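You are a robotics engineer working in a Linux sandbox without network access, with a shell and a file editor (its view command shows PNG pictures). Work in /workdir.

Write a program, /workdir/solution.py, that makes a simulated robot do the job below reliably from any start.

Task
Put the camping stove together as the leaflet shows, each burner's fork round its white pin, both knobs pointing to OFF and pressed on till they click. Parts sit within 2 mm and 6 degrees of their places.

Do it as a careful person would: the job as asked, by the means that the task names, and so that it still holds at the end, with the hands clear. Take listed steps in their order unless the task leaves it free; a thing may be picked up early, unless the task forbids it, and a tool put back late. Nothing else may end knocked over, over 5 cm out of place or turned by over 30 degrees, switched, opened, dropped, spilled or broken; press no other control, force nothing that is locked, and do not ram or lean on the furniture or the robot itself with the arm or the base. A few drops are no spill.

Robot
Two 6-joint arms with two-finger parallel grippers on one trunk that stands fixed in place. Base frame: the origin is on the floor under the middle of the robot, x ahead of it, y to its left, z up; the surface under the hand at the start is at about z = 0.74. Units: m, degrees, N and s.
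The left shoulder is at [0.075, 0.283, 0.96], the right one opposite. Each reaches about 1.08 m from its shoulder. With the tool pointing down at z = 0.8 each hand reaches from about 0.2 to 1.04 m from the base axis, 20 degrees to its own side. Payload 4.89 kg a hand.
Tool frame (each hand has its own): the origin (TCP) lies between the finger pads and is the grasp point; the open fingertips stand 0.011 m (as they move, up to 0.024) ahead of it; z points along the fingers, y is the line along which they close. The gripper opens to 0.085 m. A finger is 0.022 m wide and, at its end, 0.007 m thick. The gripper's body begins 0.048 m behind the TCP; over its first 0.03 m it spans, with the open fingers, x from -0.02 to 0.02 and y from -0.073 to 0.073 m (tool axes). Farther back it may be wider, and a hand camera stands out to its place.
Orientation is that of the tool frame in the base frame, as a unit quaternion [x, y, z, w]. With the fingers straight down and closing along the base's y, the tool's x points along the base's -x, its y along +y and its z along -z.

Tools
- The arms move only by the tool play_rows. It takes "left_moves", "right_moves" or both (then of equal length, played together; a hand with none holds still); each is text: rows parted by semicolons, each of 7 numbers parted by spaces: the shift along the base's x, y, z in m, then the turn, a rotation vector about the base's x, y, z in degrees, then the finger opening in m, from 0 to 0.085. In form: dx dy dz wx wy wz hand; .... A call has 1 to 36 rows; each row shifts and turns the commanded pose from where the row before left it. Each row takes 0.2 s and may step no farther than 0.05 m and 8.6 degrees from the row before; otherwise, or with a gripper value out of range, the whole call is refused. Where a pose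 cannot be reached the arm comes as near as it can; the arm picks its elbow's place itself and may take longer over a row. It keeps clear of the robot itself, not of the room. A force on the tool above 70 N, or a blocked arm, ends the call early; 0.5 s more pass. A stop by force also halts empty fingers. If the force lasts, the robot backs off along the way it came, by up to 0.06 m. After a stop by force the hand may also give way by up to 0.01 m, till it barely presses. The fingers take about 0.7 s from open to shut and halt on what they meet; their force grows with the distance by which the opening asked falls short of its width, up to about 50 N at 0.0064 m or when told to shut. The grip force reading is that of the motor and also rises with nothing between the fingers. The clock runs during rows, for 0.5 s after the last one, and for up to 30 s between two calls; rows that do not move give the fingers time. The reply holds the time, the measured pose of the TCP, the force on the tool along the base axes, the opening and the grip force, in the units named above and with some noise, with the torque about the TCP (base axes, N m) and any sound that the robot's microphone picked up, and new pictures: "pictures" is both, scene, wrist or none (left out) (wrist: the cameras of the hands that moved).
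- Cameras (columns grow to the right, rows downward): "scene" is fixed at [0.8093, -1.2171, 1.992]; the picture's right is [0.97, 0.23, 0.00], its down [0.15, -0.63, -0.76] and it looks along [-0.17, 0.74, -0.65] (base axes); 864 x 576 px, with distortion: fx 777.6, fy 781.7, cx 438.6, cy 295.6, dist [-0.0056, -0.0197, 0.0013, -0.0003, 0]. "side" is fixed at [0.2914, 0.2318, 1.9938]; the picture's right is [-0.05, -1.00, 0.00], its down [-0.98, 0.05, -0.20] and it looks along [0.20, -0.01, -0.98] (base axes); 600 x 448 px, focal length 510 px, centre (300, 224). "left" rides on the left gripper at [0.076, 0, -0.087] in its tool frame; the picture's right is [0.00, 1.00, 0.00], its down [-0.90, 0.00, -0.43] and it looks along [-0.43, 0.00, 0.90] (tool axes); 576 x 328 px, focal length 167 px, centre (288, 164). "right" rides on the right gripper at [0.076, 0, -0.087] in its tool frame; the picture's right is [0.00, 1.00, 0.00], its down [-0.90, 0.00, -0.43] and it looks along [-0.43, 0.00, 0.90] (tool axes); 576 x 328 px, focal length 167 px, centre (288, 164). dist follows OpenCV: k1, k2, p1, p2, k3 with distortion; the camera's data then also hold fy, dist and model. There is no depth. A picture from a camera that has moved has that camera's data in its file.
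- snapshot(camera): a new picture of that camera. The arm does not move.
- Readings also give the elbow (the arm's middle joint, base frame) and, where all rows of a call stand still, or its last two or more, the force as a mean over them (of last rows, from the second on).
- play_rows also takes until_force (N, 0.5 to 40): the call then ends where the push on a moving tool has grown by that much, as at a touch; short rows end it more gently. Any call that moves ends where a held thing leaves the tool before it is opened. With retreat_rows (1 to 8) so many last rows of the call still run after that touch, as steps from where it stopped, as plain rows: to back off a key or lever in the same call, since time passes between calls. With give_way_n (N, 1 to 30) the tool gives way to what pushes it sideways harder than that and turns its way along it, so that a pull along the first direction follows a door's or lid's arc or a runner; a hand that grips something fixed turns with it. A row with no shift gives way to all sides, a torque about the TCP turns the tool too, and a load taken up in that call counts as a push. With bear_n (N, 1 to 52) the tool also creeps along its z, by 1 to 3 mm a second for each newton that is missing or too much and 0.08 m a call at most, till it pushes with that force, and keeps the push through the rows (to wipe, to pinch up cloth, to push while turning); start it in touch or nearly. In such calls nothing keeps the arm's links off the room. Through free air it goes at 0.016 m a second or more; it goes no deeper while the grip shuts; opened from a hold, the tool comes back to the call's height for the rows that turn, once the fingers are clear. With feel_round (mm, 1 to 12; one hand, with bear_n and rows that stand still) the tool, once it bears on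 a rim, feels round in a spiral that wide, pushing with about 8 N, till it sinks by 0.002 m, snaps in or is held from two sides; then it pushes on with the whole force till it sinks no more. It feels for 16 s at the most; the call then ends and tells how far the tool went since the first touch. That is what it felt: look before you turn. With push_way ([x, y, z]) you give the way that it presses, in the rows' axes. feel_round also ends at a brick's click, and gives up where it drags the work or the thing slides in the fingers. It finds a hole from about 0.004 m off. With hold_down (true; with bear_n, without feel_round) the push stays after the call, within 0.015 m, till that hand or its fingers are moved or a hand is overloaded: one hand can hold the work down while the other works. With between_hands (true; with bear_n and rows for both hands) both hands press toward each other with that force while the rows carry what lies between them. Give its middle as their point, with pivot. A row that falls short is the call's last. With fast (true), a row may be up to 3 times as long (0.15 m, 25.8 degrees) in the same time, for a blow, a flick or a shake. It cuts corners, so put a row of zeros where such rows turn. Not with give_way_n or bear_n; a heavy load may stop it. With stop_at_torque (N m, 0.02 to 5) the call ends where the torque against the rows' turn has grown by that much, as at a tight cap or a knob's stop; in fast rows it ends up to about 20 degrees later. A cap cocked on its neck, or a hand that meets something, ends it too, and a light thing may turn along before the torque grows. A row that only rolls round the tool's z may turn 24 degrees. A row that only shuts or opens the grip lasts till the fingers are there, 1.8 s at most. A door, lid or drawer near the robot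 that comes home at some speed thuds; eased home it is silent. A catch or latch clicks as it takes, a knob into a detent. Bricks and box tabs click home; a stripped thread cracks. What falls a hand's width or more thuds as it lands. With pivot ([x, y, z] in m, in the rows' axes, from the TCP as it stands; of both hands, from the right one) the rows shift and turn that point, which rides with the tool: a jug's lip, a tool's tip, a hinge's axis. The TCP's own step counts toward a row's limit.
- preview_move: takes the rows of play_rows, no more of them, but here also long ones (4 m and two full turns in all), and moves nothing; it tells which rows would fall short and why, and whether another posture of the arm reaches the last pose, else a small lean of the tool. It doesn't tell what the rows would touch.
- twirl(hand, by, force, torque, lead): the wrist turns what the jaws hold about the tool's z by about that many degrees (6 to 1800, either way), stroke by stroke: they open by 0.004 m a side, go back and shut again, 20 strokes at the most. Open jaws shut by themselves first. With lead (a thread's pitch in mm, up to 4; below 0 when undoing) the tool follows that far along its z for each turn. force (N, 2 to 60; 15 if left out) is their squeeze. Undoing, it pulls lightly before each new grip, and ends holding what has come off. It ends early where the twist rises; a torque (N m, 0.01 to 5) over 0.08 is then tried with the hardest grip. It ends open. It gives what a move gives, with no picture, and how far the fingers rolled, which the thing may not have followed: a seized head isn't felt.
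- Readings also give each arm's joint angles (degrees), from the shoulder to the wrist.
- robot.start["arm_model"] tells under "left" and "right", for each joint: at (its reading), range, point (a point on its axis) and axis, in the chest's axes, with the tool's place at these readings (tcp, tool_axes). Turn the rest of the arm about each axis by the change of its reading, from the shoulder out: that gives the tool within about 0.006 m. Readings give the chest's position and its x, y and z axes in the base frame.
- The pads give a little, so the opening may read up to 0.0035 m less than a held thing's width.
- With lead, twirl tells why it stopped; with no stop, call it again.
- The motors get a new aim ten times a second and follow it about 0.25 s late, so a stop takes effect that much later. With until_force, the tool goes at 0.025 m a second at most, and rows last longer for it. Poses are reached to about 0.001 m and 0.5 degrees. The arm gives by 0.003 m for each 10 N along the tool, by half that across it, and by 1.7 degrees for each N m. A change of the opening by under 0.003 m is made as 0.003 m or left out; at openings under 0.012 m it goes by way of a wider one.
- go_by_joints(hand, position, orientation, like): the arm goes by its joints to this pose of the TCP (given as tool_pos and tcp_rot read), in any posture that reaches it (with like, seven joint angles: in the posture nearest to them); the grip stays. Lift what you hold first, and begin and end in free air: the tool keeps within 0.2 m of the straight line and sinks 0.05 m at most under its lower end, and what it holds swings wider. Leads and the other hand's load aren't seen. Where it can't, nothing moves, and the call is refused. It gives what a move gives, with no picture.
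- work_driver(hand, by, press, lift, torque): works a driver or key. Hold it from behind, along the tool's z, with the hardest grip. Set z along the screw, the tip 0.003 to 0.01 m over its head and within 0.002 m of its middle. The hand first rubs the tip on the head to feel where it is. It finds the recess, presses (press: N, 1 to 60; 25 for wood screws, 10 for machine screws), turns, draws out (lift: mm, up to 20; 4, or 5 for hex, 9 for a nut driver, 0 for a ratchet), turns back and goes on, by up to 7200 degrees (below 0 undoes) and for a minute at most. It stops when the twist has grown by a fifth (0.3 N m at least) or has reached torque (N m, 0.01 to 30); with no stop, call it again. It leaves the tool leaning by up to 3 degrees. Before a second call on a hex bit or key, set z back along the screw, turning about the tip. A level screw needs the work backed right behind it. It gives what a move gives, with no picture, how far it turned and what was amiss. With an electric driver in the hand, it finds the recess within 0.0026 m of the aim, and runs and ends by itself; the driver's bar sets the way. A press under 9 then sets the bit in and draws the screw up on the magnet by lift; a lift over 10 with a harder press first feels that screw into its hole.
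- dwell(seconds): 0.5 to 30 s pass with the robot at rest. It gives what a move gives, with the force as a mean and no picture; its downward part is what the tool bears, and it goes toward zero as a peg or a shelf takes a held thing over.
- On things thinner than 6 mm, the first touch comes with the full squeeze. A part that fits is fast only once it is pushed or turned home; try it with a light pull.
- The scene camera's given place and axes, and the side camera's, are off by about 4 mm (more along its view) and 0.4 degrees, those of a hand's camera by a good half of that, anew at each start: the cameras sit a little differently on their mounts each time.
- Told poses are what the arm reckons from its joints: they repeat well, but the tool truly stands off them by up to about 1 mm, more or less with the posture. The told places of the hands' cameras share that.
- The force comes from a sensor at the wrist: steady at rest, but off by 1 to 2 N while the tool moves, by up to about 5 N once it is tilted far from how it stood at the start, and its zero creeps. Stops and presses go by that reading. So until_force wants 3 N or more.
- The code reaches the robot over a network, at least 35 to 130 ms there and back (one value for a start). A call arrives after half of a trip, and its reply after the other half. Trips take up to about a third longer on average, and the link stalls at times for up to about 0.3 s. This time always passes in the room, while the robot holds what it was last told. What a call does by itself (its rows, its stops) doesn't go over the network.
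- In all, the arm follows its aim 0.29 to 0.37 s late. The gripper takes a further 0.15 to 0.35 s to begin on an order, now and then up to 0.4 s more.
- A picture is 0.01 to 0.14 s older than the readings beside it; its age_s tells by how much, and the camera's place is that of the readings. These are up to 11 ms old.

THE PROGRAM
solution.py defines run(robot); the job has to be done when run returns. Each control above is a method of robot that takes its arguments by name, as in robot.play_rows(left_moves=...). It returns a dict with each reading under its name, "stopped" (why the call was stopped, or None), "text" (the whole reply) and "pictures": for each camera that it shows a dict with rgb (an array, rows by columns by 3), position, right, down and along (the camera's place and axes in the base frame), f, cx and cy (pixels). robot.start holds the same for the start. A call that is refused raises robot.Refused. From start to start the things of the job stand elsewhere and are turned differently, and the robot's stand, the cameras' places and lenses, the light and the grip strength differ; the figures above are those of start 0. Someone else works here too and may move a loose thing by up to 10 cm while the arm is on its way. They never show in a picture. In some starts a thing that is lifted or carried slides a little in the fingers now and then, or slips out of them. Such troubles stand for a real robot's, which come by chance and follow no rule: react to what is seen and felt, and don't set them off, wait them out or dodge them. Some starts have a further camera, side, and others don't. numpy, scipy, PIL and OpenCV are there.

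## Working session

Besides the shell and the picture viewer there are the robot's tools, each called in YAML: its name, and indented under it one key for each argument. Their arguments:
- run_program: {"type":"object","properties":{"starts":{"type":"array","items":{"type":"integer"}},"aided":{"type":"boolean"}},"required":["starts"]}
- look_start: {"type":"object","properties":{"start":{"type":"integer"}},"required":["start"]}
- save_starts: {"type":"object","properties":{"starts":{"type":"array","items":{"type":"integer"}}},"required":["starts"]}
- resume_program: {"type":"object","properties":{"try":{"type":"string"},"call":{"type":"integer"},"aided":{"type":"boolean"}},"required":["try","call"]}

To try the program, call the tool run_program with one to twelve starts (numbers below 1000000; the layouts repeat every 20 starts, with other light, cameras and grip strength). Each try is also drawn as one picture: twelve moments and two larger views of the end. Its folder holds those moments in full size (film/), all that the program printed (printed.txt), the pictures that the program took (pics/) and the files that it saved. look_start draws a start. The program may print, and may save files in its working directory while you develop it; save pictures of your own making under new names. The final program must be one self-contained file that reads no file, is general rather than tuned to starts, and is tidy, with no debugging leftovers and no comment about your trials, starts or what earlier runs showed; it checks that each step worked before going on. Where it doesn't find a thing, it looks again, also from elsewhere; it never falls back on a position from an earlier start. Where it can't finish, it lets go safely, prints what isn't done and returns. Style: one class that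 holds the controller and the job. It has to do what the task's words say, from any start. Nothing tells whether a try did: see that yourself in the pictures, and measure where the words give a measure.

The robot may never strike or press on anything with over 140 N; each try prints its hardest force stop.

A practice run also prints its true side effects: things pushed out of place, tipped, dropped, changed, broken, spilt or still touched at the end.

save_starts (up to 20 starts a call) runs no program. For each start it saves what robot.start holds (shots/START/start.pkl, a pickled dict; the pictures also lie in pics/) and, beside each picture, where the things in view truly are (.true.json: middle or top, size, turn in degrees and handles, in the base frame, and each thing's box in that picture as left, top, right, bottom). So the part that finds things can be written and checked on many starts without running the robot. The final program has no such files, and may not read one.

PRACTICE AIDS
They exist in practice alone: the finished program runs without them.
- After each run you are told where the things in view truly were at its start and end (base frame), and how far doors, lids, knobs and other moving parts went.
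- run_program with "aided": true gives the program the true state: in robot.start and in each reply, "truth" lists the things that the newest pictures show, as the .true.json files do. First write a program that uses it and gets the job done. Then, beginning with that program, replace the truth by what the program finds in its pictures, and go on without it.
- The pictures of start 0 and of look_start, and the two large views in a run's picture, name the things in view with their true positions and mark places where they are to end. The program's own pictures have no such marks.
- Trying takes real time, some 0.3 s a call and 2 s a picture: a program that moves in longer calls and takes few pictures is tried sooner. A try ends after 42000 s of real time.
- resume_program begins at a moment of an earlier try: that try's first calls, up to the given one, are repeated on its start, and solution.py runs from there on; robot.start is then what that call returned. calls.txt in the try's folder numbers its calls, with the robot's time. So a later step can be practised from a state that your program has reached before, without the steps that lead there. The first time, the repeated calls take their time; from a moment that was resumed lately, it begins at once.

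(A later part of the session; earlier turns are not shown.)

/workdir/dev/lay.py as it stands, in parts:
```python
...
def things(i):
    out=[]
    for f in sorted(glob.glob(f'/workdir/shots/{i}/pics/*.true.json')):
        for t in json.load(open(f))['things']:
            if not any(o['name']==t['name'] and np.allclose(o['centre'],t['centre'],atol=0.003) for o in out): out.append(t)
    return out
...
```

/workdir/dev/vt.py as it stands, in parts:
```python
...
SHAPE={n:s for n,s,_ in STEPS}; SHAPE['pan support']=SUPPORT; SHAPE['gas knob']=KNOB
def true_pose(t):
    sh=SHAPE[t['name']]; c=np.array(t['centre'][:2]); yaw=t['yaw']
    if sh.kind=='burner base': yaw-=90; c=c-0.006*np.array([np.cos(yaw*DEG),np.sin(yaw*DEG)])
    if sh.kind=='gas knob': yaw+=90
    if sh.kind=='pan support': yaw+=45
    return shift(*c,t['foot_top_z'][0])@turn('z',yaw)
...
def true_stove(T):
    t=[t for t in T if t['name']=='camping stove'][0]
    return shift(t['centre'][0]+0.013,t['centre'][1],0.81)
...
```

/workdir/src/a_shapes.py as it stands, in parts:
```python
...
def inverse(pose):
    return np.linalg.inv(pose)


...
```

```bash
cd /workdir; cat runs/006_start0/printed.txt | cut -c1-260; cat dev/tools.py | head -50
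```

```text
  stove #0 v0 (640.8 198.6 816.5 y0.2 t0.4) m0.54 s0.99
  stove #0 v0 (640.7 198.6 817.2 y-179.5 t0.3) m0.31 s0.95
  stove #0 v0 (598.5 198.6 816.1 y-179.9 t0.4) m0.18 s0.99
  stove #0 v0 (691.9 196.4 821.4 y-0.6 t1.6) m0.12 s0.95
  stove #2 v1 (640.7 198.6 815.4 y0.0 t0.3) m0.68 s0.85
  stove #2 v1 (640.7 198.6 815.4 y0.0 t0.3) m0.68 s0.85
  stove #2 v1 (598.6 196.2 816.3 y-180.0 t0.5) m0.16 s0.91
  stove #2 v1 (597.8 198.8 816.6 y-179.2 t0.6) m0.12 s0.92
  stove #3 v2 (643.4 198.4 813.7 y0.1 t0.5) m0.74 s0.68
  stove #4 v3 (640.0 199.2 809.1 y0.1 t0.2) m0.66 s0.87
  stove #5 v4 (639.1 200.4 809.0 y0.2 t0.1) m0.61 s0.99
  stove #6 v5 (639.5 200.0 808.5 y0.1 t0.6) m0.59 s0.92
 calibrated left [ 0.7 -3.6  4.7  0.2  0.2 -0.1] (639.1 200.0 809.0 y0.2 t0.0)
  scan #7 v6 Lflame 0.87 (438 49 y0); Sflame 0.81 (419 318 y0); Ltop 0.80 (448 472 y0); Stop 0.73 (442 136 y0); knob 0.46 (616 472 y31)
  scan #8 v7 Ltop 0.79 (450 473 y-0); Sdrip 0.68 (458 723 y0); knob 0.46 (616 472 y31); Sbase 0.31 (700 675 y109); knob 0.27 (620 485 y-130)
  scan #9 v8 Ltop 0.79 (450 473 y-0); Sdrip 0.68 (458 723 y0); support 0.65 (781 521 y63); Lbase 0.64 (692 676 y179); knob 0.57 (630 479 y40)
  stove #11 v9 (639.2 201.6 808.0 y-0.1 t0.3) m0.57 s0.84
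  stove #11 v9 (639.5 201.7 807.9 y0.1 t0.3) m0.52 s0.84
  stove #11 v9 (597.0 201.4 808.3 y179.9 t0.4) m0.16 s0.90
  stove #11 v9 (606.2 202.5 809.3 y-177.0 t1.3) m0.11 s0.84
  stove #12 v10 (638.6 201.7 808.1 y-0.2 t0.1) m0.58 s0.62
  stove #13 v11 (638.3 200.6 809.0 y-0.0 t0.2) m0.47 s0.85
  stove #14 v12 (639.6 201.1 809.7 y0.1 t0.1) m0.52 s0.99
  stove #15 v13 (639.2 200.7 808.9 y0.1 t0.6) m0.57 s0.85
 calibrated right [-1.3  1.5 -1.8  0.2  0.  -0.3] (639.2 200.8 809.7 y0.2 t0.0)
  scan #16 v14 Stop 0.95 (442 137 y0); Lflame 0.77 (438 51 y0); Sflame 0.69 (419 320 y0); Sbase 0.54 (406 -37 y133); knob 0.33 (505 -60 y159)
  scan #17 v15 Lflame 0.71 (437 50 y0); Ldrip 0.68 (494 -202 y0); Sbase 0.56 (406 -37 y134); knob 0.32 (510 -78 y155)
  scan #18 v16 Ldrip 0.68 (494 -202 y0); support 0.54 (845 -141 y38); knob 0.32 (510 -78 y155); Stop 0.31 (658 -459 y-0); Sbase 0.31 (918 -178 y93)
== large drip ring #18 v16 t=80
  plan #20 v16 left cost 6.0 take (494.3 -139.8 768.6 y0.0 t21.0) put yaw 0
  scan #21 v17 Sbase 0.56 (404 -37 y133); Sdrip 0.38 (491 -209 y0); knob 0.37 (501 -76 y158); knob 0.28 (516 -68 y-37)
  scan #22 v18 Lflame 0.85 (438 50 y0); Sflame 0.81 (420 318 y0); Ltop 0.78 (448 472 y0); Stop 0.75 (443 136 y0); knob 0.57 (630 479 y40)
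  scan #23 v19 Ltop 0.82 (450 473 y-0); Sdrip 0.67 (458 723 y0); Lbase 0.64 (692 676 y179); knob 0.28 (619 485 y-129)
  scan #24 v20 Ltop 0.82 (450 473 y-0); Sdrip 0.67 (458 723 y0); support 0.65 (781 521 y63); Lbase 0.64 (692 676 y178); knob 0.55 (629 479 y42); knob 0.26 (624 490 y32)
  scan #26 v21 Stop 0.95 (442 137 y0); Lflame 0.78 (438 51 y0); Sflame 0.71 (419 320 y0); Sbase 0.53 (406 -37 y134); knob 0.29 (505 -60 y-27)
  scan #27 v22 Lflame 0.71 (437 50 y0); Ldrip 0.69 (494 -202 y0); Sbase 0.58 (406 -37 y134); knob 0.37 (511 -78 y163)
  scan #28 v23 Ldrip 0.69 (494 -202 y0); support 0.55 (845 -141 y38); knob 0.37 (511 -78 y163); Stop 0.31 (658 -459 y-0); Sbase 0.28 (920 -179 y99)
  plan #30 v23 left cost 6.0 take (494.4 -139.6 768.6 y0.0 t21.0) put yaw 0
  scan #31 v24 Ldrip 0.68 (493 -202 y0); Sbase 0.58 (404 -37 y133); knob 0.37 (503 -76 y165); knob 0.27 (516 -67 y-46)
  close #32 v25 (493.4 -201.8 739.4 y0.0 t0.1) score 0.65  TRUE [0.494, -0.203, 0.747] y104.0 t0 z0.74
  held #36 v26 [ 0.2  0.6  1.1  0.7 -0.3  0.1] m0.73 (493.3 -202.3 753.7 y0.0 t0.6)  TRUE [0.494, -0.201, 0.763] y103.0 t1 z0.754
  pick #36 v26 True gap 3.5
  held #37 v27 [ 0.2  0.5  1.2  0.2 -0.4  0.2] m0.64 (638.9 300.8 856.6 y-0.0 t0.7)  TRUE [0.639, 0.302, 0.866] y103.0 t0 z0.858
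  follow #37 v27 (639.5 199.7 809.7 y0.1 t0.0)
  down #39 v27 True [ 0.3 -0.  -2.5] [0.6, 0.8, 1.0]
  place #39 v27 True gap 3.5 (639.8 361.7 838.6 y-0.2 t20.2)
  follow #41 v28 (639.9 199.8 809.9 y0.1 t0.0)
  inspect #41 v28 [ 0.7 -0.1 -1.6 -0.5  0.1  0. ]  TRUE [0.64, 0.301, 0.817] y103.0 t0 z0.81
== small drip ring #41 v28 t=154
  plan #42 v28 left cost 6.0 take (457.6 779.5 768.4 y-0.0 t21.0) put yaw 0
  scan #43 v29 Sdrip 0.67 (458 724 y0)
  close #44 v30 (458.7 724.7 739.6 y-0.0 t0.1) score 0.61  TRUE [0.459, 0.724, 0.747] y121.0 t0 z0.74
  held #48 v31 [-0.2  0.3  1.4  0.4 -0.8 -0.1] m0.65 (459.2 724.3 753.6 y0.4 t0.7)  TRUE [0.458, 0.726, 0.763] y121.0 t0 z0.755
  pick #48 v31 True gap 3.5
  held #49 v32 [ 0.7  0.6  0.4  0.5 -0.5  0.3] m0.60 (640.2 99.1 856.8 y0.1 t0.6)  TRUE [0.64, 0.101, 0.866] y121.0 t0 z0.858
  follow #49 v32 (638.9 199.8 809.6 y0.1 t0.0)
  down #51 v32 True [ 0.3 -0.  -2. ] [-0.3, 0.3, 1.5]
  place #51 v32 True gap 3.5 (639.7 156.2 838.8 y-0.2 t20.4)
  follow #53 v33 (639.2 199.8 809.7 y0.1 t0.0)
  inspect #53 v33 [ 0.6  0.  -1.5 -0.5  0.1 -0. ]  TRUE [0.64, 0.101, 0.817] y121.0 t0 z0.81
== large burner base #53 v33 t=182
  plan #54 v33 left cost 0.6 take (691.9 676.0 766.2 y-1.6 t0.0) put yaw 0
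  scan #55 v34 support 0.66 (781 522 y63); Lbase 0.61 (692 676 y178); knob 0.55 (629 479 y42); knob 0.26 (624 490 y32)
  close #56 v35 (692.6 676.6 739.0 y178.7 t0.0) score 0.62  TRUE [0.687, 0.677, 0.751] y-92.0 t0 z0.74
  held #60 v36 [-0.5  0.7  0.4  0.1 -0.1  0.1] m0.72 (692.9 677.6 753.1 y178.6 t0.2)  TRUE [0.687, 0.678, 0.766] y-92.0 t0 z0.754
  pick #60 v36 True gap 56.0
  held #61 v37 [-0.3  0.1 -0.1  0.  -0.4 -0. ] m0.67 (638.7 299.3 844.3 y-179.8 t0.7)  TRUE [0.633, 0.299, 0.857] y-90.0 t0 z0.845
  follow #61 v37 (639.7 199.8 809.8 y0.2 t0.0)
  down #63 v37 True [ 0.5 -0.1 -1. ] [0.0, 0.2, 1.2]
  place #63 v37 True gap 56.0 (638.8 298.9 844.1 y-0.0 t0.9)
  follow #65 v38 (639.5 200.0 809.6 y0.2 t0.0)
  inspect #65 v38 [-0.2  0.4 -1.  -0.3  0.4 -0. ]  TRUE [0.634, 0.3, 0.829] y-90.0 t0 z0.818
== small burner base #65 v38 t=207
  plan #66 v38 left cost 0.7 take (404.2 -37.1 768.6 y-46.6 t0.0) put yaw 0
  scan #67 v39 Stop 0.84 (441 136 y0); Lflame 0.78 (436 50 y0); Sbase 0.65 (405 -37 y133); knob 0.60 (508 -70 y-17); knob 0.27 (496 -63 y-22)
  close #68 v40 (404.7 -36.2 739.2 y133.9 t0.0) score 0.70  TRUE [0.402, -0.033, 0.751] y-137.0 t0 z0.74
  held #72 v41 [-0.6  0.1  0.1 -0.2  0.1  0.7] m0.68 (405.2 -36.1 753.3 y133.2 t0.2)  TRUE [0.402, -0.032, 0.766] y-137.0 t0 z0.754
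  pick #72 v41 True gap 44.0
  held #73 v42 [-0.6  0.4  0.  -0.  -0.4 -0.5] m0.73 (639.5 99.7 843.4 y-179.7 t0.2)  TRUE [0.634, 0.1, 0.856] y-90.0 t0 z0.844
  follow #73 v42 (638.5 199.9 809.6 y0.2 t0.0)
  down #75 v42 True [-0.1 -0.4 -0.8] [0.8, 0.4, 1.1]
  place #75 v42 True gap 44.0 (638.1 98.9 846.5 y0.7 t0.3)
  follow #77 v43 (638.5 199.9 809.6 y0.2 t0.0)
  inspect #77 v43 [ 0.2  0.3 -0.8 -0.3  0.4 -0.3]  TRUE [0.633, 0.1, 0.829] y-90.0 t0 z0.818
== large flame ring #77 v43 t=231
  plan #78 v43 left cost 0.5 take (436.3 50.2 762.8 y0.0 t0.0) put yaw 0
  scan #79 v44 Stop 0.82 (441 136 y0); Lflame 0.75 (436 50 y0); knob 0.60 (508 -70 y-17); knob 0.32 (497 -64 y-49)
  close #80 v45 (436.9 50.0 739.4 y0.0 t0.0) score 0.74  TRUE [0.438, 0.05, 0.746] y-90.0 t0 z0.74
  held #84 v46 [-0.5  0.3  0.8  0.  -0.1 -0. ] m0.86 (437.5 50.1 753.1 y0.0 t0.1)  TRUE [0.438, 0.05, 0.761] y-90.0 t0 z0.755
  pick #84 v46 True gap 54.0
  held #85 v47 [ 0.   0.4 -0.   0.1 -0.  -0.1] m0.83 (638.1 300.2 856.2 y0.1 t0.3)  TRUE [0.638, 0.3, 0.864] y-90.0 t0 z0.857
  follow #85 v47 (639.7 199.8 809.7 y0.2 t0.0)
  down #89 v47 True [ 1.  -0.3 -1.4] [0.3, 0.5, 1.9]
  place #89 v47 True gap 54.0 (639.8 298.9 857.7 y0.7 t0.2)
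  follow #91 v48 (639.7 200.0 809.6 y0.2 t0.0)
  inspect #91 v48 [ 0.4 -0.5  0.   0.9 -0.3 -0. ]  TRUE [0.641, 0.3, 0.841] y-90.0 t0 z0.835
== small flame ring #91 v48 t=257
  plan #92 v48 left cost 0.7 take (419.2 319.7 764.9 y0.0 t0.0) put yaw 0
  scan #93 v49 Stop 0.82 (441 136 y0); Ltop 0.78 (448 472 y0); Sflame 0.76 (419 319 y-0)
  close #94 v50 (419.4 318.9 739.6 y0.0 t0.0) score 0.71  TRUE [0.42, 0.319, 0.746] y-46.0 t0 z0.74
  held #98 v51 [-0.6  0.8  1.  -0.  -0.1  0.1] m0.81 (419.7 320.2 753.6 y-0.1 t0.1)  TRUE [0.42, 0.32, 0.761] y-45.0 t0 z0.755
  pick #98 v51 True gap 40.5
  held #99 v52 [ 0.1 -0.4  0.1  0.2  0.1  0. ] m0.81 (640.6 100.0 855.5 y-0.0 t0.3)  TRUE [0.641, 0.1, 0.864] y-45.0 t0 z0.857
  follow #99 v52 (638.6 199.7 809.5 y0.2 t0.0)
  down #101 v52 True [ 0.5 -0.3 -1. ] [0.6, 0.8, 1.2]
  place #101 v52 True gap 40.5 (639.6 98.8 859.5 y0.8 t0.8)
  follow #103 v53 (638.5 200.0 809.5 y0.2 t0.0)
  inspect #103 v53 [-0.  -0.2 -0.5 -0.2 -0.5 -0. ]  TRUE [0.64, 0.1, 0.841] y-44.0 t0 z0.835
== large burner top #103 v53 t=279
  plan #104 v53 left cost 2.1 take (448.2 471.9 761.9 y0.0 t0.0) put yaw 0
  scan #105 v54 Ltop 0.90 (448 473 y-0); knob 0.59 (626 479 y38); knob 0.26 (607 477 y18)
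  close #106 v55 (449.1 472.6 739.5 y0.0 t0.0) score 0.75  TRUE [0.45, 0.473, 0.747] y-117.0 t0 z0.74
  held #110 v56 [ 0.5  0.5 -0.4  0.1  1.1 -0. ] m0.63 (448.4 472.6 755.0 y0.0 t1.1)  TRUE [0.45, 0.473, 0.762] y-117.0 t0 z0.755
  pick #110 v56 True gap 57.5
  held #111 v57 [-0.   0.1  0.3 -0.1  0.7  0. ] m0.71 (638.6 299.9 860.9 y0.1 t1.0)  TRUE [0.64, 0.3, 0.869] y-117.0 t1 z0.861
  follow #111 v57 (639.7 199.8 809.7 y0.2 t0.0)
  down #115 v57 True [-0.2 -0.4  0. ] [0.5, 0.7, 1.5]
  place #115 v57 True gap 57.5 (638.9 298.8 863.9 y0.2 t2.1)
  follow #117 v58 (639.4 199.8 809.5 y0.2 t0.0)
  inspect #117 v58 [-0.2 -0.5 -0.5  0.7 -3.5  0. ]  TRUE [0.641, 0.299, 0.849] y-117.0 t0 z0.842
== small burner top #117 v58 t=305
  plan #118 v58 left cost 2.1 take (440.7 135.7 764.3 y0.0 t0.0) put yaw 0
  scan #119 v59 Stop 0.84 (440 136 y-0); knob 0.32 (497 -64 y-49)
  close #120 v60 (441.3 136.5 739.5 y0.0 t0.0) score 0.79  TRUE [0.443, 0.136, 0.747] y-173.0 t0 z0.74
  held #124 v61 [ 0.1  0.4  0.3 -0.1  1.7  0. ] m0.83 (440.8 136.7 753.9 y-0.0 t1.7)  TRUE [0.443, 0.137, 0.762] y-173.0 t0 z0.754
  pick #124 v61 True gap 45.5
  held #125 v62 [ 0.3  0.   0.1 -0.   0.1  0. ] m0.72 (639.8 99.9 861.6 y-0.0 t0.0)  TRUE [0.641, 0.1, 0.87] y-173.0 t2 z0.862
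  follow #125 v62 (638.4 199.9 809.5 y0.2 t0.0)
  down #127 v62 True [-0.1 -0.1  0.1] [-0.2, 0.2, 1.4]
  place #127 v62 True gap 45.5 (638.9 99.4 866.7 y0.3 t1.5)
  follow #129 v63 (638.6 200.0 809.3 y0.2 t0.0)
  inspect #129 v63 [ 0.4  0.4 -0.2  0.2  1.1 -0. ]  TRUE [0.641, 0.1, 0.849] y-172.0 t0 z0.842
== large pan support #129 v63 t=328
  plan #130 v63 left cost 4.2 take (738.9 542.6 802.0 y153.4 t0.0) put yaw 45
  scan #131 v64 support 0.70 (781 521 y63); knob 0.54 (630 478 y35); knob 0.31 (643 480 y-100); knob 0.26 (607 477 y18)
  close #132 v65 (780.7 520.9 739.4 y63.4 t0.1) score 0.75  TRUE [0.781, 0.521, 0.766] y-162.0 t0 z0.74
  held #136 v66 [ 0.2 -0.9 -0.2 -0.   0.   0.1] m0.79 (781.4 522.0 753.6 y63.5 t0.1)  TRUE [0.782, 0.522, 0.781] y-162.0 t0 z0.754
  pick #136 v66 True gap 4.7
  held #137 v67 [-0.4  0.2  0.3 -0.2  0.  -0. ] m0.81 (638.5 300.2 829.5 y45.3 t0.1)  TRUE [0.639, 0.3, 0.857] y-180.0 t0 z0.83
  follow #137 v67 (639.5 200.2 809.3 y0.7 t0.0)
  down #141 v67 True [ 1.  -0.1 -0.4] [2.4, 0.2, 7.6]
  place #141 v67 True gap 4.7 (605.0 332.6 872.3 y135.8 t0.3)
  follow #143 v68 (639.2 200.5 809.2 y0.7 t0.0)
  inspect #143 v68 [ 0.6 -1.3  0.2 -0.2  0.3  0.2]  TRUE [0.64, 0.3, 0.836] y-179.0 t0 z0.81
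== small pan support #143 v68 t=359
  plan #145 v68 right cost 4.3 take (807.6 -169.8 802.1 y37.8 t0.0) put yaw 46
  scan #146 v69 support 0.61 (845 -142 y38)
  close #147 v70 (845.3 -141.7 739.2 y38.0 t0.0) score 0.64  TRUE [0.845, -0.143, 0.766] y-97.0 t0 z0.74
  held #151 v71 [ 0.2  0.5  0.5 -0.2 -0.3 -0.2] m0.70 (844.5 -141.2 753.3 y38.2 t0.3)  TRUE [0.845, -0.143, 0.781] y-97.0 t0 z0.754
  pick #151 v71 True gap 4.7
  held #152 v72 [ 0.2 -0.3 -0.   0.1 -0.3  0.2] m0.70 (640.5 101.0 829.5 y-134.4 t0.4)  TRUE [0.641, 0.1, 0.857] y91.0 t1 z0.829
  follow #152 v72 (638.2 200.7 809.1 y0.2 t0.0)
  down #155 v72 True [-0.3  0.1  0.3] [0.2, -0.7, -1.5]
  place #155 v72 True gap 4.7 (671.0 133.6 873.0 y-135.0 t0.5)
  follow #157 v73 (638.0 200.9 808.6 y0.2 t0.0)
  inspect #157 v73 [ 0.   0.2 -1.1  0.2 -0.4  0. ]  TRUE [0.639, 0.1, 0.836] y90.0 t0 z0.81
== left gas knob #157 v73 t=394
  plan #159 v73 left cost 36.1 take (630.3 477.9 780.7 y35.0 t0.0) put yaw 0
  scan #160 v74 knob 0.43 (622 474 y36)
  plan #161 v74 left cost 0.1 take (622.3 473.9 780.7 y36.0 t0.0) put yaw 0
  scan #162 v75 knob 0.29 (622 474 y-132)
  plan #163 v75 left cost 36.3 take (496.9 -63.8 780.7 y-49.4 t0.0) put yaw 0
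  scan #164 v76 knob 0.27 (503 -66 y176)
  plan #165 v76 left cost 1.4 take (621.9 474.0 780.7 y-131.5 t0.0) put yaw 0
  scan #166 v77 knob 0.34 (634 484 y34)
  plan #167 v77 left cost 0.1 take (634.0 483.8 780.7 y33.9 t0.0) put yaw 0
  scan #168 v78 knob 0.36 (623 474 y-142)
  scan #169 v79 knob 0.36 (623 474 y-142)
  scan #170 v80 knob 0.36 (623 474 y-142); knob 0.30 (619 484 y-138)
  scan #171 v81 knob 0.52 (629 479 y32)
  scan #173 v82 knob 0.50 (510 -70 y-7); knob 0.27 (506 -60 y-28)
  scan #174 v83 knob 0.31 (510 -78 y-26)
  scan #175 v84 Stop 0.31 (658 -459 y-0); knob 0.31 (510 -78 y-26)
  plan #177 v84 left cost 0.1 take (629.0 478.5 780.7 y32.0 t0.0) put yaw 0
  scan #178 v85 knob 0.31 (622 475 y-133)
  plan #179 v85 left cost 1.5 take (622.4 474.6 780.7 y-132.9 t0.0) put yaw 0
  scan #180 v86 knob 0.59 (630 479 y35)
  plan #181 v86 left cost 0.1 take (629.6 479.3 780.8 y34.8 t0.0) put yaw 0
  scan #182 v87 knob 0.39 (623 474 y34)
  plan #183 v87 left cost 0.1 take (622.7 474.4 780.7 y34.2 t0.0) put yaw 0
  scan #184 v88 knob 0.44 (622 474 y34)
  close #185 v89 (628.1 478.2 739.9 y33.2 t0.0) score 0.65  TRUE [0.629, 0.479, 0.753] y-55.0 t0 z0.74
  held #189 v90 [-0.4  0.8 -0.8 -0.1  4.1 -0.8] m0.84 (626.1 478.3 756.0 y33.9 t4.1)  TRUE [0.629, 0.48, 0.769] y-57.0 t0 z0.755
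  pick #189 v90 True gap 8.8
  held #190 v91 [ 0.4  0.   0.   0.   1.1 -0.1] m0.78 (535.2 245.6 837.5 y0.1 t1.3)  TRUE [0.538, 0.245, 0.85] y-91.0 t4 z0.836
  follow #190 v91 (638.4 200.6 809.7 y0.3 t0.0)
   #197 ["left joints allow a turn about the tool's z of: [180.0, -170.0]"] [([0.5341, 0.2446, 0.8522], [-10.6, -0.6, 29.5])]
   #198 heard snap
   #198 ["left joints allow a turn about the tool's z of: [180.0, -170.0]", 'heard: snap'] [([0.5348, 0.2445, 0.8513], [-12.6, 1.1, 51.3])]
  down #198 v91 False [-0.4  0.1  0.7] [-12.6, 1.1, 51.3]
  held #199 v92 [-0.2 -0.1 -0.9  0.   4.   0.1] m0.81 (534.2 245.2 812.6 y0.2 t4.1)  TRUE [0.538, 0.245, 0.825] y-91.0 t0 z0.811
  follow #199 v92 (638.8 200.5 809.5 y0.3 t0.0)
   #200 heard pop
   #206 heard snap
   #206 ["left joints allow a turn about the tool's z of: [180.0, -170.0]", 'heard: snap'] [([0.5336, 0.2444, 0.8514], [-6.9, 0.6, 28.9])]
   #207 ["left joints allow a turn about the tool's z of: [180.0, -170.0]"] [([0.5335, 0.2444, 0.8513], [-13.0, 1.9, 51.2])]
  down #207 v92 False [-1.1 -0.   2. ] [-13.0, 1.9, 51.2]
  held #208 v93 [ 0.6  0.  -0.2  0.   1.8  0. ] m0.83 (533.7 245.1 812.6 y0.5 t2.7)  TRUE [0.538, 0.245, 0.825] y-90.0 t2 z0.811
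  follow #208 v93 (638.5 200.4 809.5 y0.2 t0.0)
   #210 heard pop
   #213 ["left joints allow a turn about the tool's z of: [180.0, -170.0]"] [([0.5349, 0.2445, 0.8534], [-2.8, 2.3, 29.9])]
   #214 heard snap
   #214 ["left joints allow a turn about the tool's z of: [180.0, -170.0]", 'heard: snap'] [([0.5348, 0.2449, 0.8522], [-8.0, 3.1, 52.1])]
  down #214 v93 False [0.3 0.5 3.1] [-8.0, 3.1, 52.1]
  held #215 v94 [ 0.7 -0.1 -0.1  0.1  4.  -0. ] m0.80 (534.9 245.5 813.7 y0.4 t3.5)  TRUE [0.54, 0.245, 0.825] y-90.0 t0 z0.811
  follow #215 v94 (640.1 200.3 809.5 y-0.0 t0.0)
   #217 heard pop
  down #221 v94 False [-0.4 -0.3 16.9] [0.4, 0.8, 1.5]
  held #222 v95 [ 0.1  0.2  0.4  0.   1.1 -0.3] m0.80 (538.2 245.4 830.0 y0.3 t0.9)  TRUE [0.543, 0.245, 0.842] y-90.0 t3 z0.827
  follow #222 v95 (640.2 200.7 809.7 y0.2 t0.0)
  down #226 v95 False [-0.1 -0.1 16.3] [0.7, -0.8, 1.0]
  place #226 v95 False gap 8.8 (535.4 244.5 865.8 y-0.6 t16.6)
  plan #229 v96 left cost 0.1 take (510.3 -77.9 780.7 y-25.8 t0.0) put yaw 0
  scan #230 v97 knob 0.39 (502 -69 y-17)
  plan #231 v97 left cost 0.1 take (501.5 -69.0 780.7 y-16.8 t0.0) put yaw 0
  scan #232 v98 knob 0.44 (502 -69 y-18)
  close #233 v99 (508.7 -70.7 739.8 y-18.6 t0.0) score 0.65  TRUE [0.511, -0.071, 0.753] y-109.0 t0 z0.74
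  held #237 v100 [-0.1  0.4 -0.7  0.   4.9 -0.5] m0.82 (506.6 -69.6 756.0 y-18.1 t4.9)  TRUE [0.511, -0.071, 0.769] y-108.0 t0 z0.755
  pick #237 v100 True gap 8.8
  held #238 v101 [-0.1  0.4 -0.3 -0.1  0.6 -0.2] m0.74 (537.8 245.4 838.9 y0.2 t0.3)  TRUE [0.541, 0.245, 0.852] y-90.0 t5 z0.837
  follow #238 v101 (640.2 200.5 809.5 y0.1 t0.0)
  down #242 v101 False [ 0.8 -0.1 27.5] [0.1, -0.7, 2.5]
  held #243 v102 [-0.1 -0.  -0.2 -0.2 -0.   0.7] m0.70 (539.4 245.2 838.3 y-0.5 t0.5)  TRUE [0.542, 0.245, 0.851] y-90.0 t6 z0.836
  follow #243 v102 (640.3 200.5 809.7 y0.2 t0.0)
  down #247 v102 False [-0.6  0.4 26.1] [0.6, 0.4, 2.4]
  held #248 v103 [-0.8 -0.  -0.  -0.1 -1.5  0.5] m0.75 (538.7 245.5 836.7 y-0.3 t1.7)  TRUE [0.54, 0.245, 0.85] y-90.0 t9 z0.834
  follow #248 v103 (640.1 200.4 809.8 y0.1 t0.0)
  down #252 v103 False [ 0.8  0.  26. ] [0.5, 0.5, 2.8]
  held #253 v104 [-0.3  0.   0.1 -0.1 -0.2  0.1] m0.76 (539.2 245.4 836.6 y-0.3 t0.4)  TRUE [0.541, 0.245, 0.851] y-90.0 t7 z0.835
  follow #253 v104 (640.3 200.5 809.8 y0.1 t0.0)
   #256 STOP stopped in row 2 (left hand): the force on the tool passed its limit at 76 N (the readings are from after the stop); the commanded pose is now the measured one
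  down #259 v104 False [ 1.4 -0.2 25.7] [0.5, -0.4, 1.2]
  held #260 v105 [ 0.1 -0.1  0.   0.  -0.2 -0.1] m0.77 (540.3 245.7 836.6 y0.2 t0.4)  TRUE [0.542, 0.245, 0.851] y-89.0 t7 z0.835
  follow #260 v105 (640.4 200.6 809.8 y0.1 t0.0)
   #263 STOP stopped in row 2 (left hand): the force on the tool passed its limit at 73 N (the readings are from after the stop); the commanded pose is now the measured one
  down #266 v105 False [ 2.3 -0.3 25.9] [0.0, -0.3, 2.5]
  place #266 v105 False gap 8.8 (538.2 244.4 876.4 y0.6 t4.1)
   #268 heard thud, thud
  scan #269 v107 
  scan #270 v108 
  scan #271 v109 
  scan #273 v110 
  scan #274 v111 
  scan #275 v112 Stop 0.31 (658 -459 y-0)
  scan #277 v113 
  scan #278 v114 
  scan #279 v115 
  scan #281 v116 
  scan #282 v117 
  scan #283 v118 Stop 0.31 (658 -459 y-0)
  scan #285 v119 
  scan #286 v120 
  scan #287 v121 
  scan #289 v122 
  scan #290 v123 
  scan #291 v124 Stop 0.31 (658 -459 y-0)
Stopped: the left gas knob could not be fitted
Not done: left gas knob, right gas knob
calls 292 pictures 124 time 699.0 real 1045 cpu 30
import numpy as np, cv2, pickle
def load(run,name='log.pkl'):
    import glob
    return pickle.load(open(glob.glob(f'/workdir/runs/{run}*/{name}')[0],'rb'))
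def proj(p,X):
    d=np.atleast_2d(X)-p['position']
    z=d@p['along']
    return np.c_[p['cx']+p['f']*(d@p['right'])/z, p['cy']+p['f']*(d@p['down'])/z]
def crop(p,X,r,size=400,flip=True):
    uv=proj(p,X)[0]; z=(np.array(X)-p['position'])@p['along']
    rp=r*p['f']/z; s=size/2/rp
    M=np.array([[s,0,size/2-s*uv[0]],[0,s,size/2-s*uv[1]]])
    im=cv2.warpAffine(p['rgb'],M,(size,size),flags=cv2.INTER_CUBIC)
    return np.ascontiguousarray(im[::-1,::-1]) if flip else im
def sheet(ims,cols,name='/workdir/m.png',gamma=1.0):
    ims=list(ims)
    while len(ims)%cols: ims.append(np.zeros_like(ims[0]))
    im=np.vstack([np.hstack(ims[i:i+cols]) for i in range(0,len(ims),cols)])
    if gamma!=1: im=(255*(im/255.)**gamma).astype(np.uint8)
    cv2.imwrite(name,im[:,:,::-1] if im.ndim==3 else im)
def rect(p,z,x0,x1,y0,y1,res,interp=cv2.INTER_CUBIC):
    """top view: row <-> x (up = +x), col <-> y (left=+y)"""
    xs=np.arange(x1,x0,-res); ys=np.arange(y1,y0,-res)
    X=np.stack([*np.meshgrid(xs,ys,indexing='ij'),np.full((len(xs),len(ys)),z)],-1)
    uv=proj(p,X.reshape(-1,3)).reshape(len(xs),len(ys),2).astype(np.float32)
    uv[((X-p['position'])@p['along'])<0.01]=-10
    return cv2.remap(p['rgb'],uv[...,0],uv[...,1],interp)
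from scipy.spatial.transform import Rotation as Rot
from scipy.optimize import least_squares
def corrected(p,c):
    """c: 3 shift (camera axes, mm), 3 turn (deg), optional f%, cx, cy, """
    A=np.c_[p['right'],p['down'],p['along']]
    U,_,V=np.linalg.svd(A); A=U@V
    q=dict(p); q['cx']=p['cx']-0.5; q['cy']=p['cy']-0.5; q['position']=p['position']+A@c[:3]*1e-3
    B=A@Rot.from_rotvec(c[3:6],degrees=True).as_matrix()
    q['right'],q['down'],q['along']=B.T
    if len(c)>6: q['f']=p['f']*(1+c[6]/100)
    if len(c)>7: q['cx']=p['cx']+c[7]; q['cy']=p['cy']+c[8]
    return q
from scipy.ndimage import map_coordinates
def circ(c,r,n=48):
    a=np.arange(n)*2*np.pi/n
    u=np.c_[np.cos(a),np.sin(a),0*a]
    return np.array(c)+r*u,u
def overlay(p,X,r,curves,size=400,gamma=0.75):
    uv=proj(p,X)[0]; z=(np.array(X)-p['position'])@p['along']
    rp=r*p['f']/z; s=size/2/rp
    M=np.array([[s,0,size/2-s*uv[0]],[0,s,size/2-s*uv[1]]])
    im=cv2.warpAffine(p['rgb'],M,(size,size),flags=cv2.INTER_CUBIC)
    im=(255*(im/255.)**gamma).astype(np.uint8)
```

```bash
cd /workdir; cat dev/lay.py | head -30; cat > dev/t12.py <<'E'
exec(open('/workdir/dev/vt.py').read())
import collections
c=collections.Counter()
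for i in range(20):
    T=things(i); S=true_stove(T)
    P=np.array([(inverse(S)@true_pose(t))[:2,3] for t in T if t['name'] in SHAPE])
    print(i,S[:2,3],len(P),P.min(0),P.max(0),[ (t['name'],t['centre']) for t in T if t['name'] not in SHAPE and t['name']!='camping stove'])
E
python3 dev/t12.py; python3 - <<'E'
import cv2,numpy as np,glob
ims=[cv2.resize(cv2.imread(glob.glob(f'/workdir/shots/{i}/pics/*scene.png')[0]),(576,384),interpolation=cv2.INTER_AREA) for i in range(1,10)]
cv2.imwrite('/workdir/m.png',np.vstack([np.hstack(ims[i:i+3]) for i in (0,3,6)]))
E
```

```text
import json,glob,numpy as np,cv2
def things(i):
    out=[]
    for f in sorted(glob.glob(f'/workdir/shots/{i}/pics/*.true.json')):
        for t in json.load(open(f))['things']:
            if not any(o['name']==t['name'] and np.allclose(o['centre'],t['centre'],atol=0.003) for o in out): out.append(t)
    return out
if __name__=='__main__':
    ims=[]
    for i in range(20):
        im=np.full((260,400,3),255,np.uint8); k=280
        P=lambda x,y:(int(200-(y-0.14)*k),int(255-(x-0.2)*k))
        for t in things(i):
            x,y,z=t['centre']; n=t['name']
            if n in('camping stove','leaflet'):
                sx,sy=(0.115,0.2) if n!='leaflet' else (0.09,0.21)
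                cv2.rectangle(im,P(x-sx,y-sy),P(x+sx,y+sy),(0,0,0),1)
            else:
                r={'drip':0.055,'base':0.03,'flame':0.025,'top':0.026,'support':0.073,'knob':0.015}
                c={'drip':(120,120,120),'base':(255,0,0),'flame':(0,160,220),'top':(0,0,0),'support':(0,140,0),'knob':(0,0,255)}
                kk=[q for q in r if q in n]
                if kk: cv2.circle(im,P(x,y),int(r[kk[0]]*k),c[kk[0]],2 if 'large' in n else 1)
                else: print(i,t)
        for y in(0.42,-0.42): cv2.circle(im,P(0.06,y),int(0.27*k),(200,200,200),1)
        cv2.putText(im,str(i),(5,15),0,0.5,(0,0,0)); cv2.rectangle(im,(0,0),(399,259),(0,0,0)); ims.append(im)
    cv2.imwrite('/workdir/m.png',np.vstack([np.hstack(ims[i:i+4]) for i in range(0,20,4)]))
    for t in things(0): print(t)
0 [0.64 0.2 ] 12 [-0.23 -0.4 ] [0.2  0.52] [('leaflet', [0.908, 0.188, 0.873])]
1 [0.54 0.1 ] 12 [-0.24 -0.51] [0.13 0.45] [('leaflet', [0.78, 0.149, 0.873])]
2 [0.54 0.05] 12 [-0.23 -0.46] [0.08 0.52] [('leaflet', [0.821, -0.037, 0.873])]
3 [0.54 0.15] 12 [-0.25 -0.39] [0.1  0.44] [('leaflet', [0.769, 0.184, 0.873])]
4 [0.59 0.1 ] 12 [-0.22 -0.48] [0.14 0.51] [('leaflet', [0.853, 0.095, 0.873])]
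5 [0.64 0.1 ] 12 [-0.23 -0.39] [0.13 0.46] [('leaflet', [0.942, 0.082, 0.873])]
6 [0.54 0.15] 12 [-0.23 -0.53] [0.1  0.49] [('leaflet', [0.836, 0.165, 0.873])]
7 [0.59 0.25] 12 [-0.23 -0.46] [0.08 0.44] [('leaflet', [0.899, 0.264, 0.873])]
8 [0.59 0.15] 12 [-0.21 -0.48] [0.1  0.46] [('leaflet', [0.856, 0.183, 0.873])]
9 [0.54 0.1 ] 12 [-0.23 -0.49] [0.08 0.52] [('leaflet', [0.796, -0.024, 0.873])]
10 [0.64 0.2 ] 12 [-0.24 -0.46] [0.11 0.54] []
11 [0.79 0.1 ] 12 [-0.22 -0.54] [0.11 0.53] []
12 [0.49 0.1 ] 12 [-0.24 -0.53] [0.14 0.46] [('leaflet', [0.758, 0.12, 0.873])]
13 [0.54 0.1 ] 12 [-0.25 -0.49] [0.08 0.51] [('leaflet', [0.834, 0.063, 0.873])]
14 [0.64 0.2 ] 12 [-0.21 -0.47] [0.18 0.45] [('leaflet', [0.894, 0.305, 0.873])]
15 [0.49 0.15] 12 [-0.22 -0.55] [0.1  0.53] [('leaflet', [0.777, 0.096, 0.873])]
16 [0.54 0.15] 12 [-0.24 -0.52] [0.13 0.48] [('leaflet', [0.844, 0.072, 0.873])]
17 [0.64 0.15] 12 [-0.23 -0.52] [0.02 0.54] []
18 [0.54 0.05] 12 [-0.23 -0.51] [0.13 0.49] [('leaflet', [0.834, -0.017, 0.873])]
19 [0.49 0.15] 12 [-0.23 -0.49] [0.13 0.49] [('leaflet', [0.749, 0.165, 0.873])]
```

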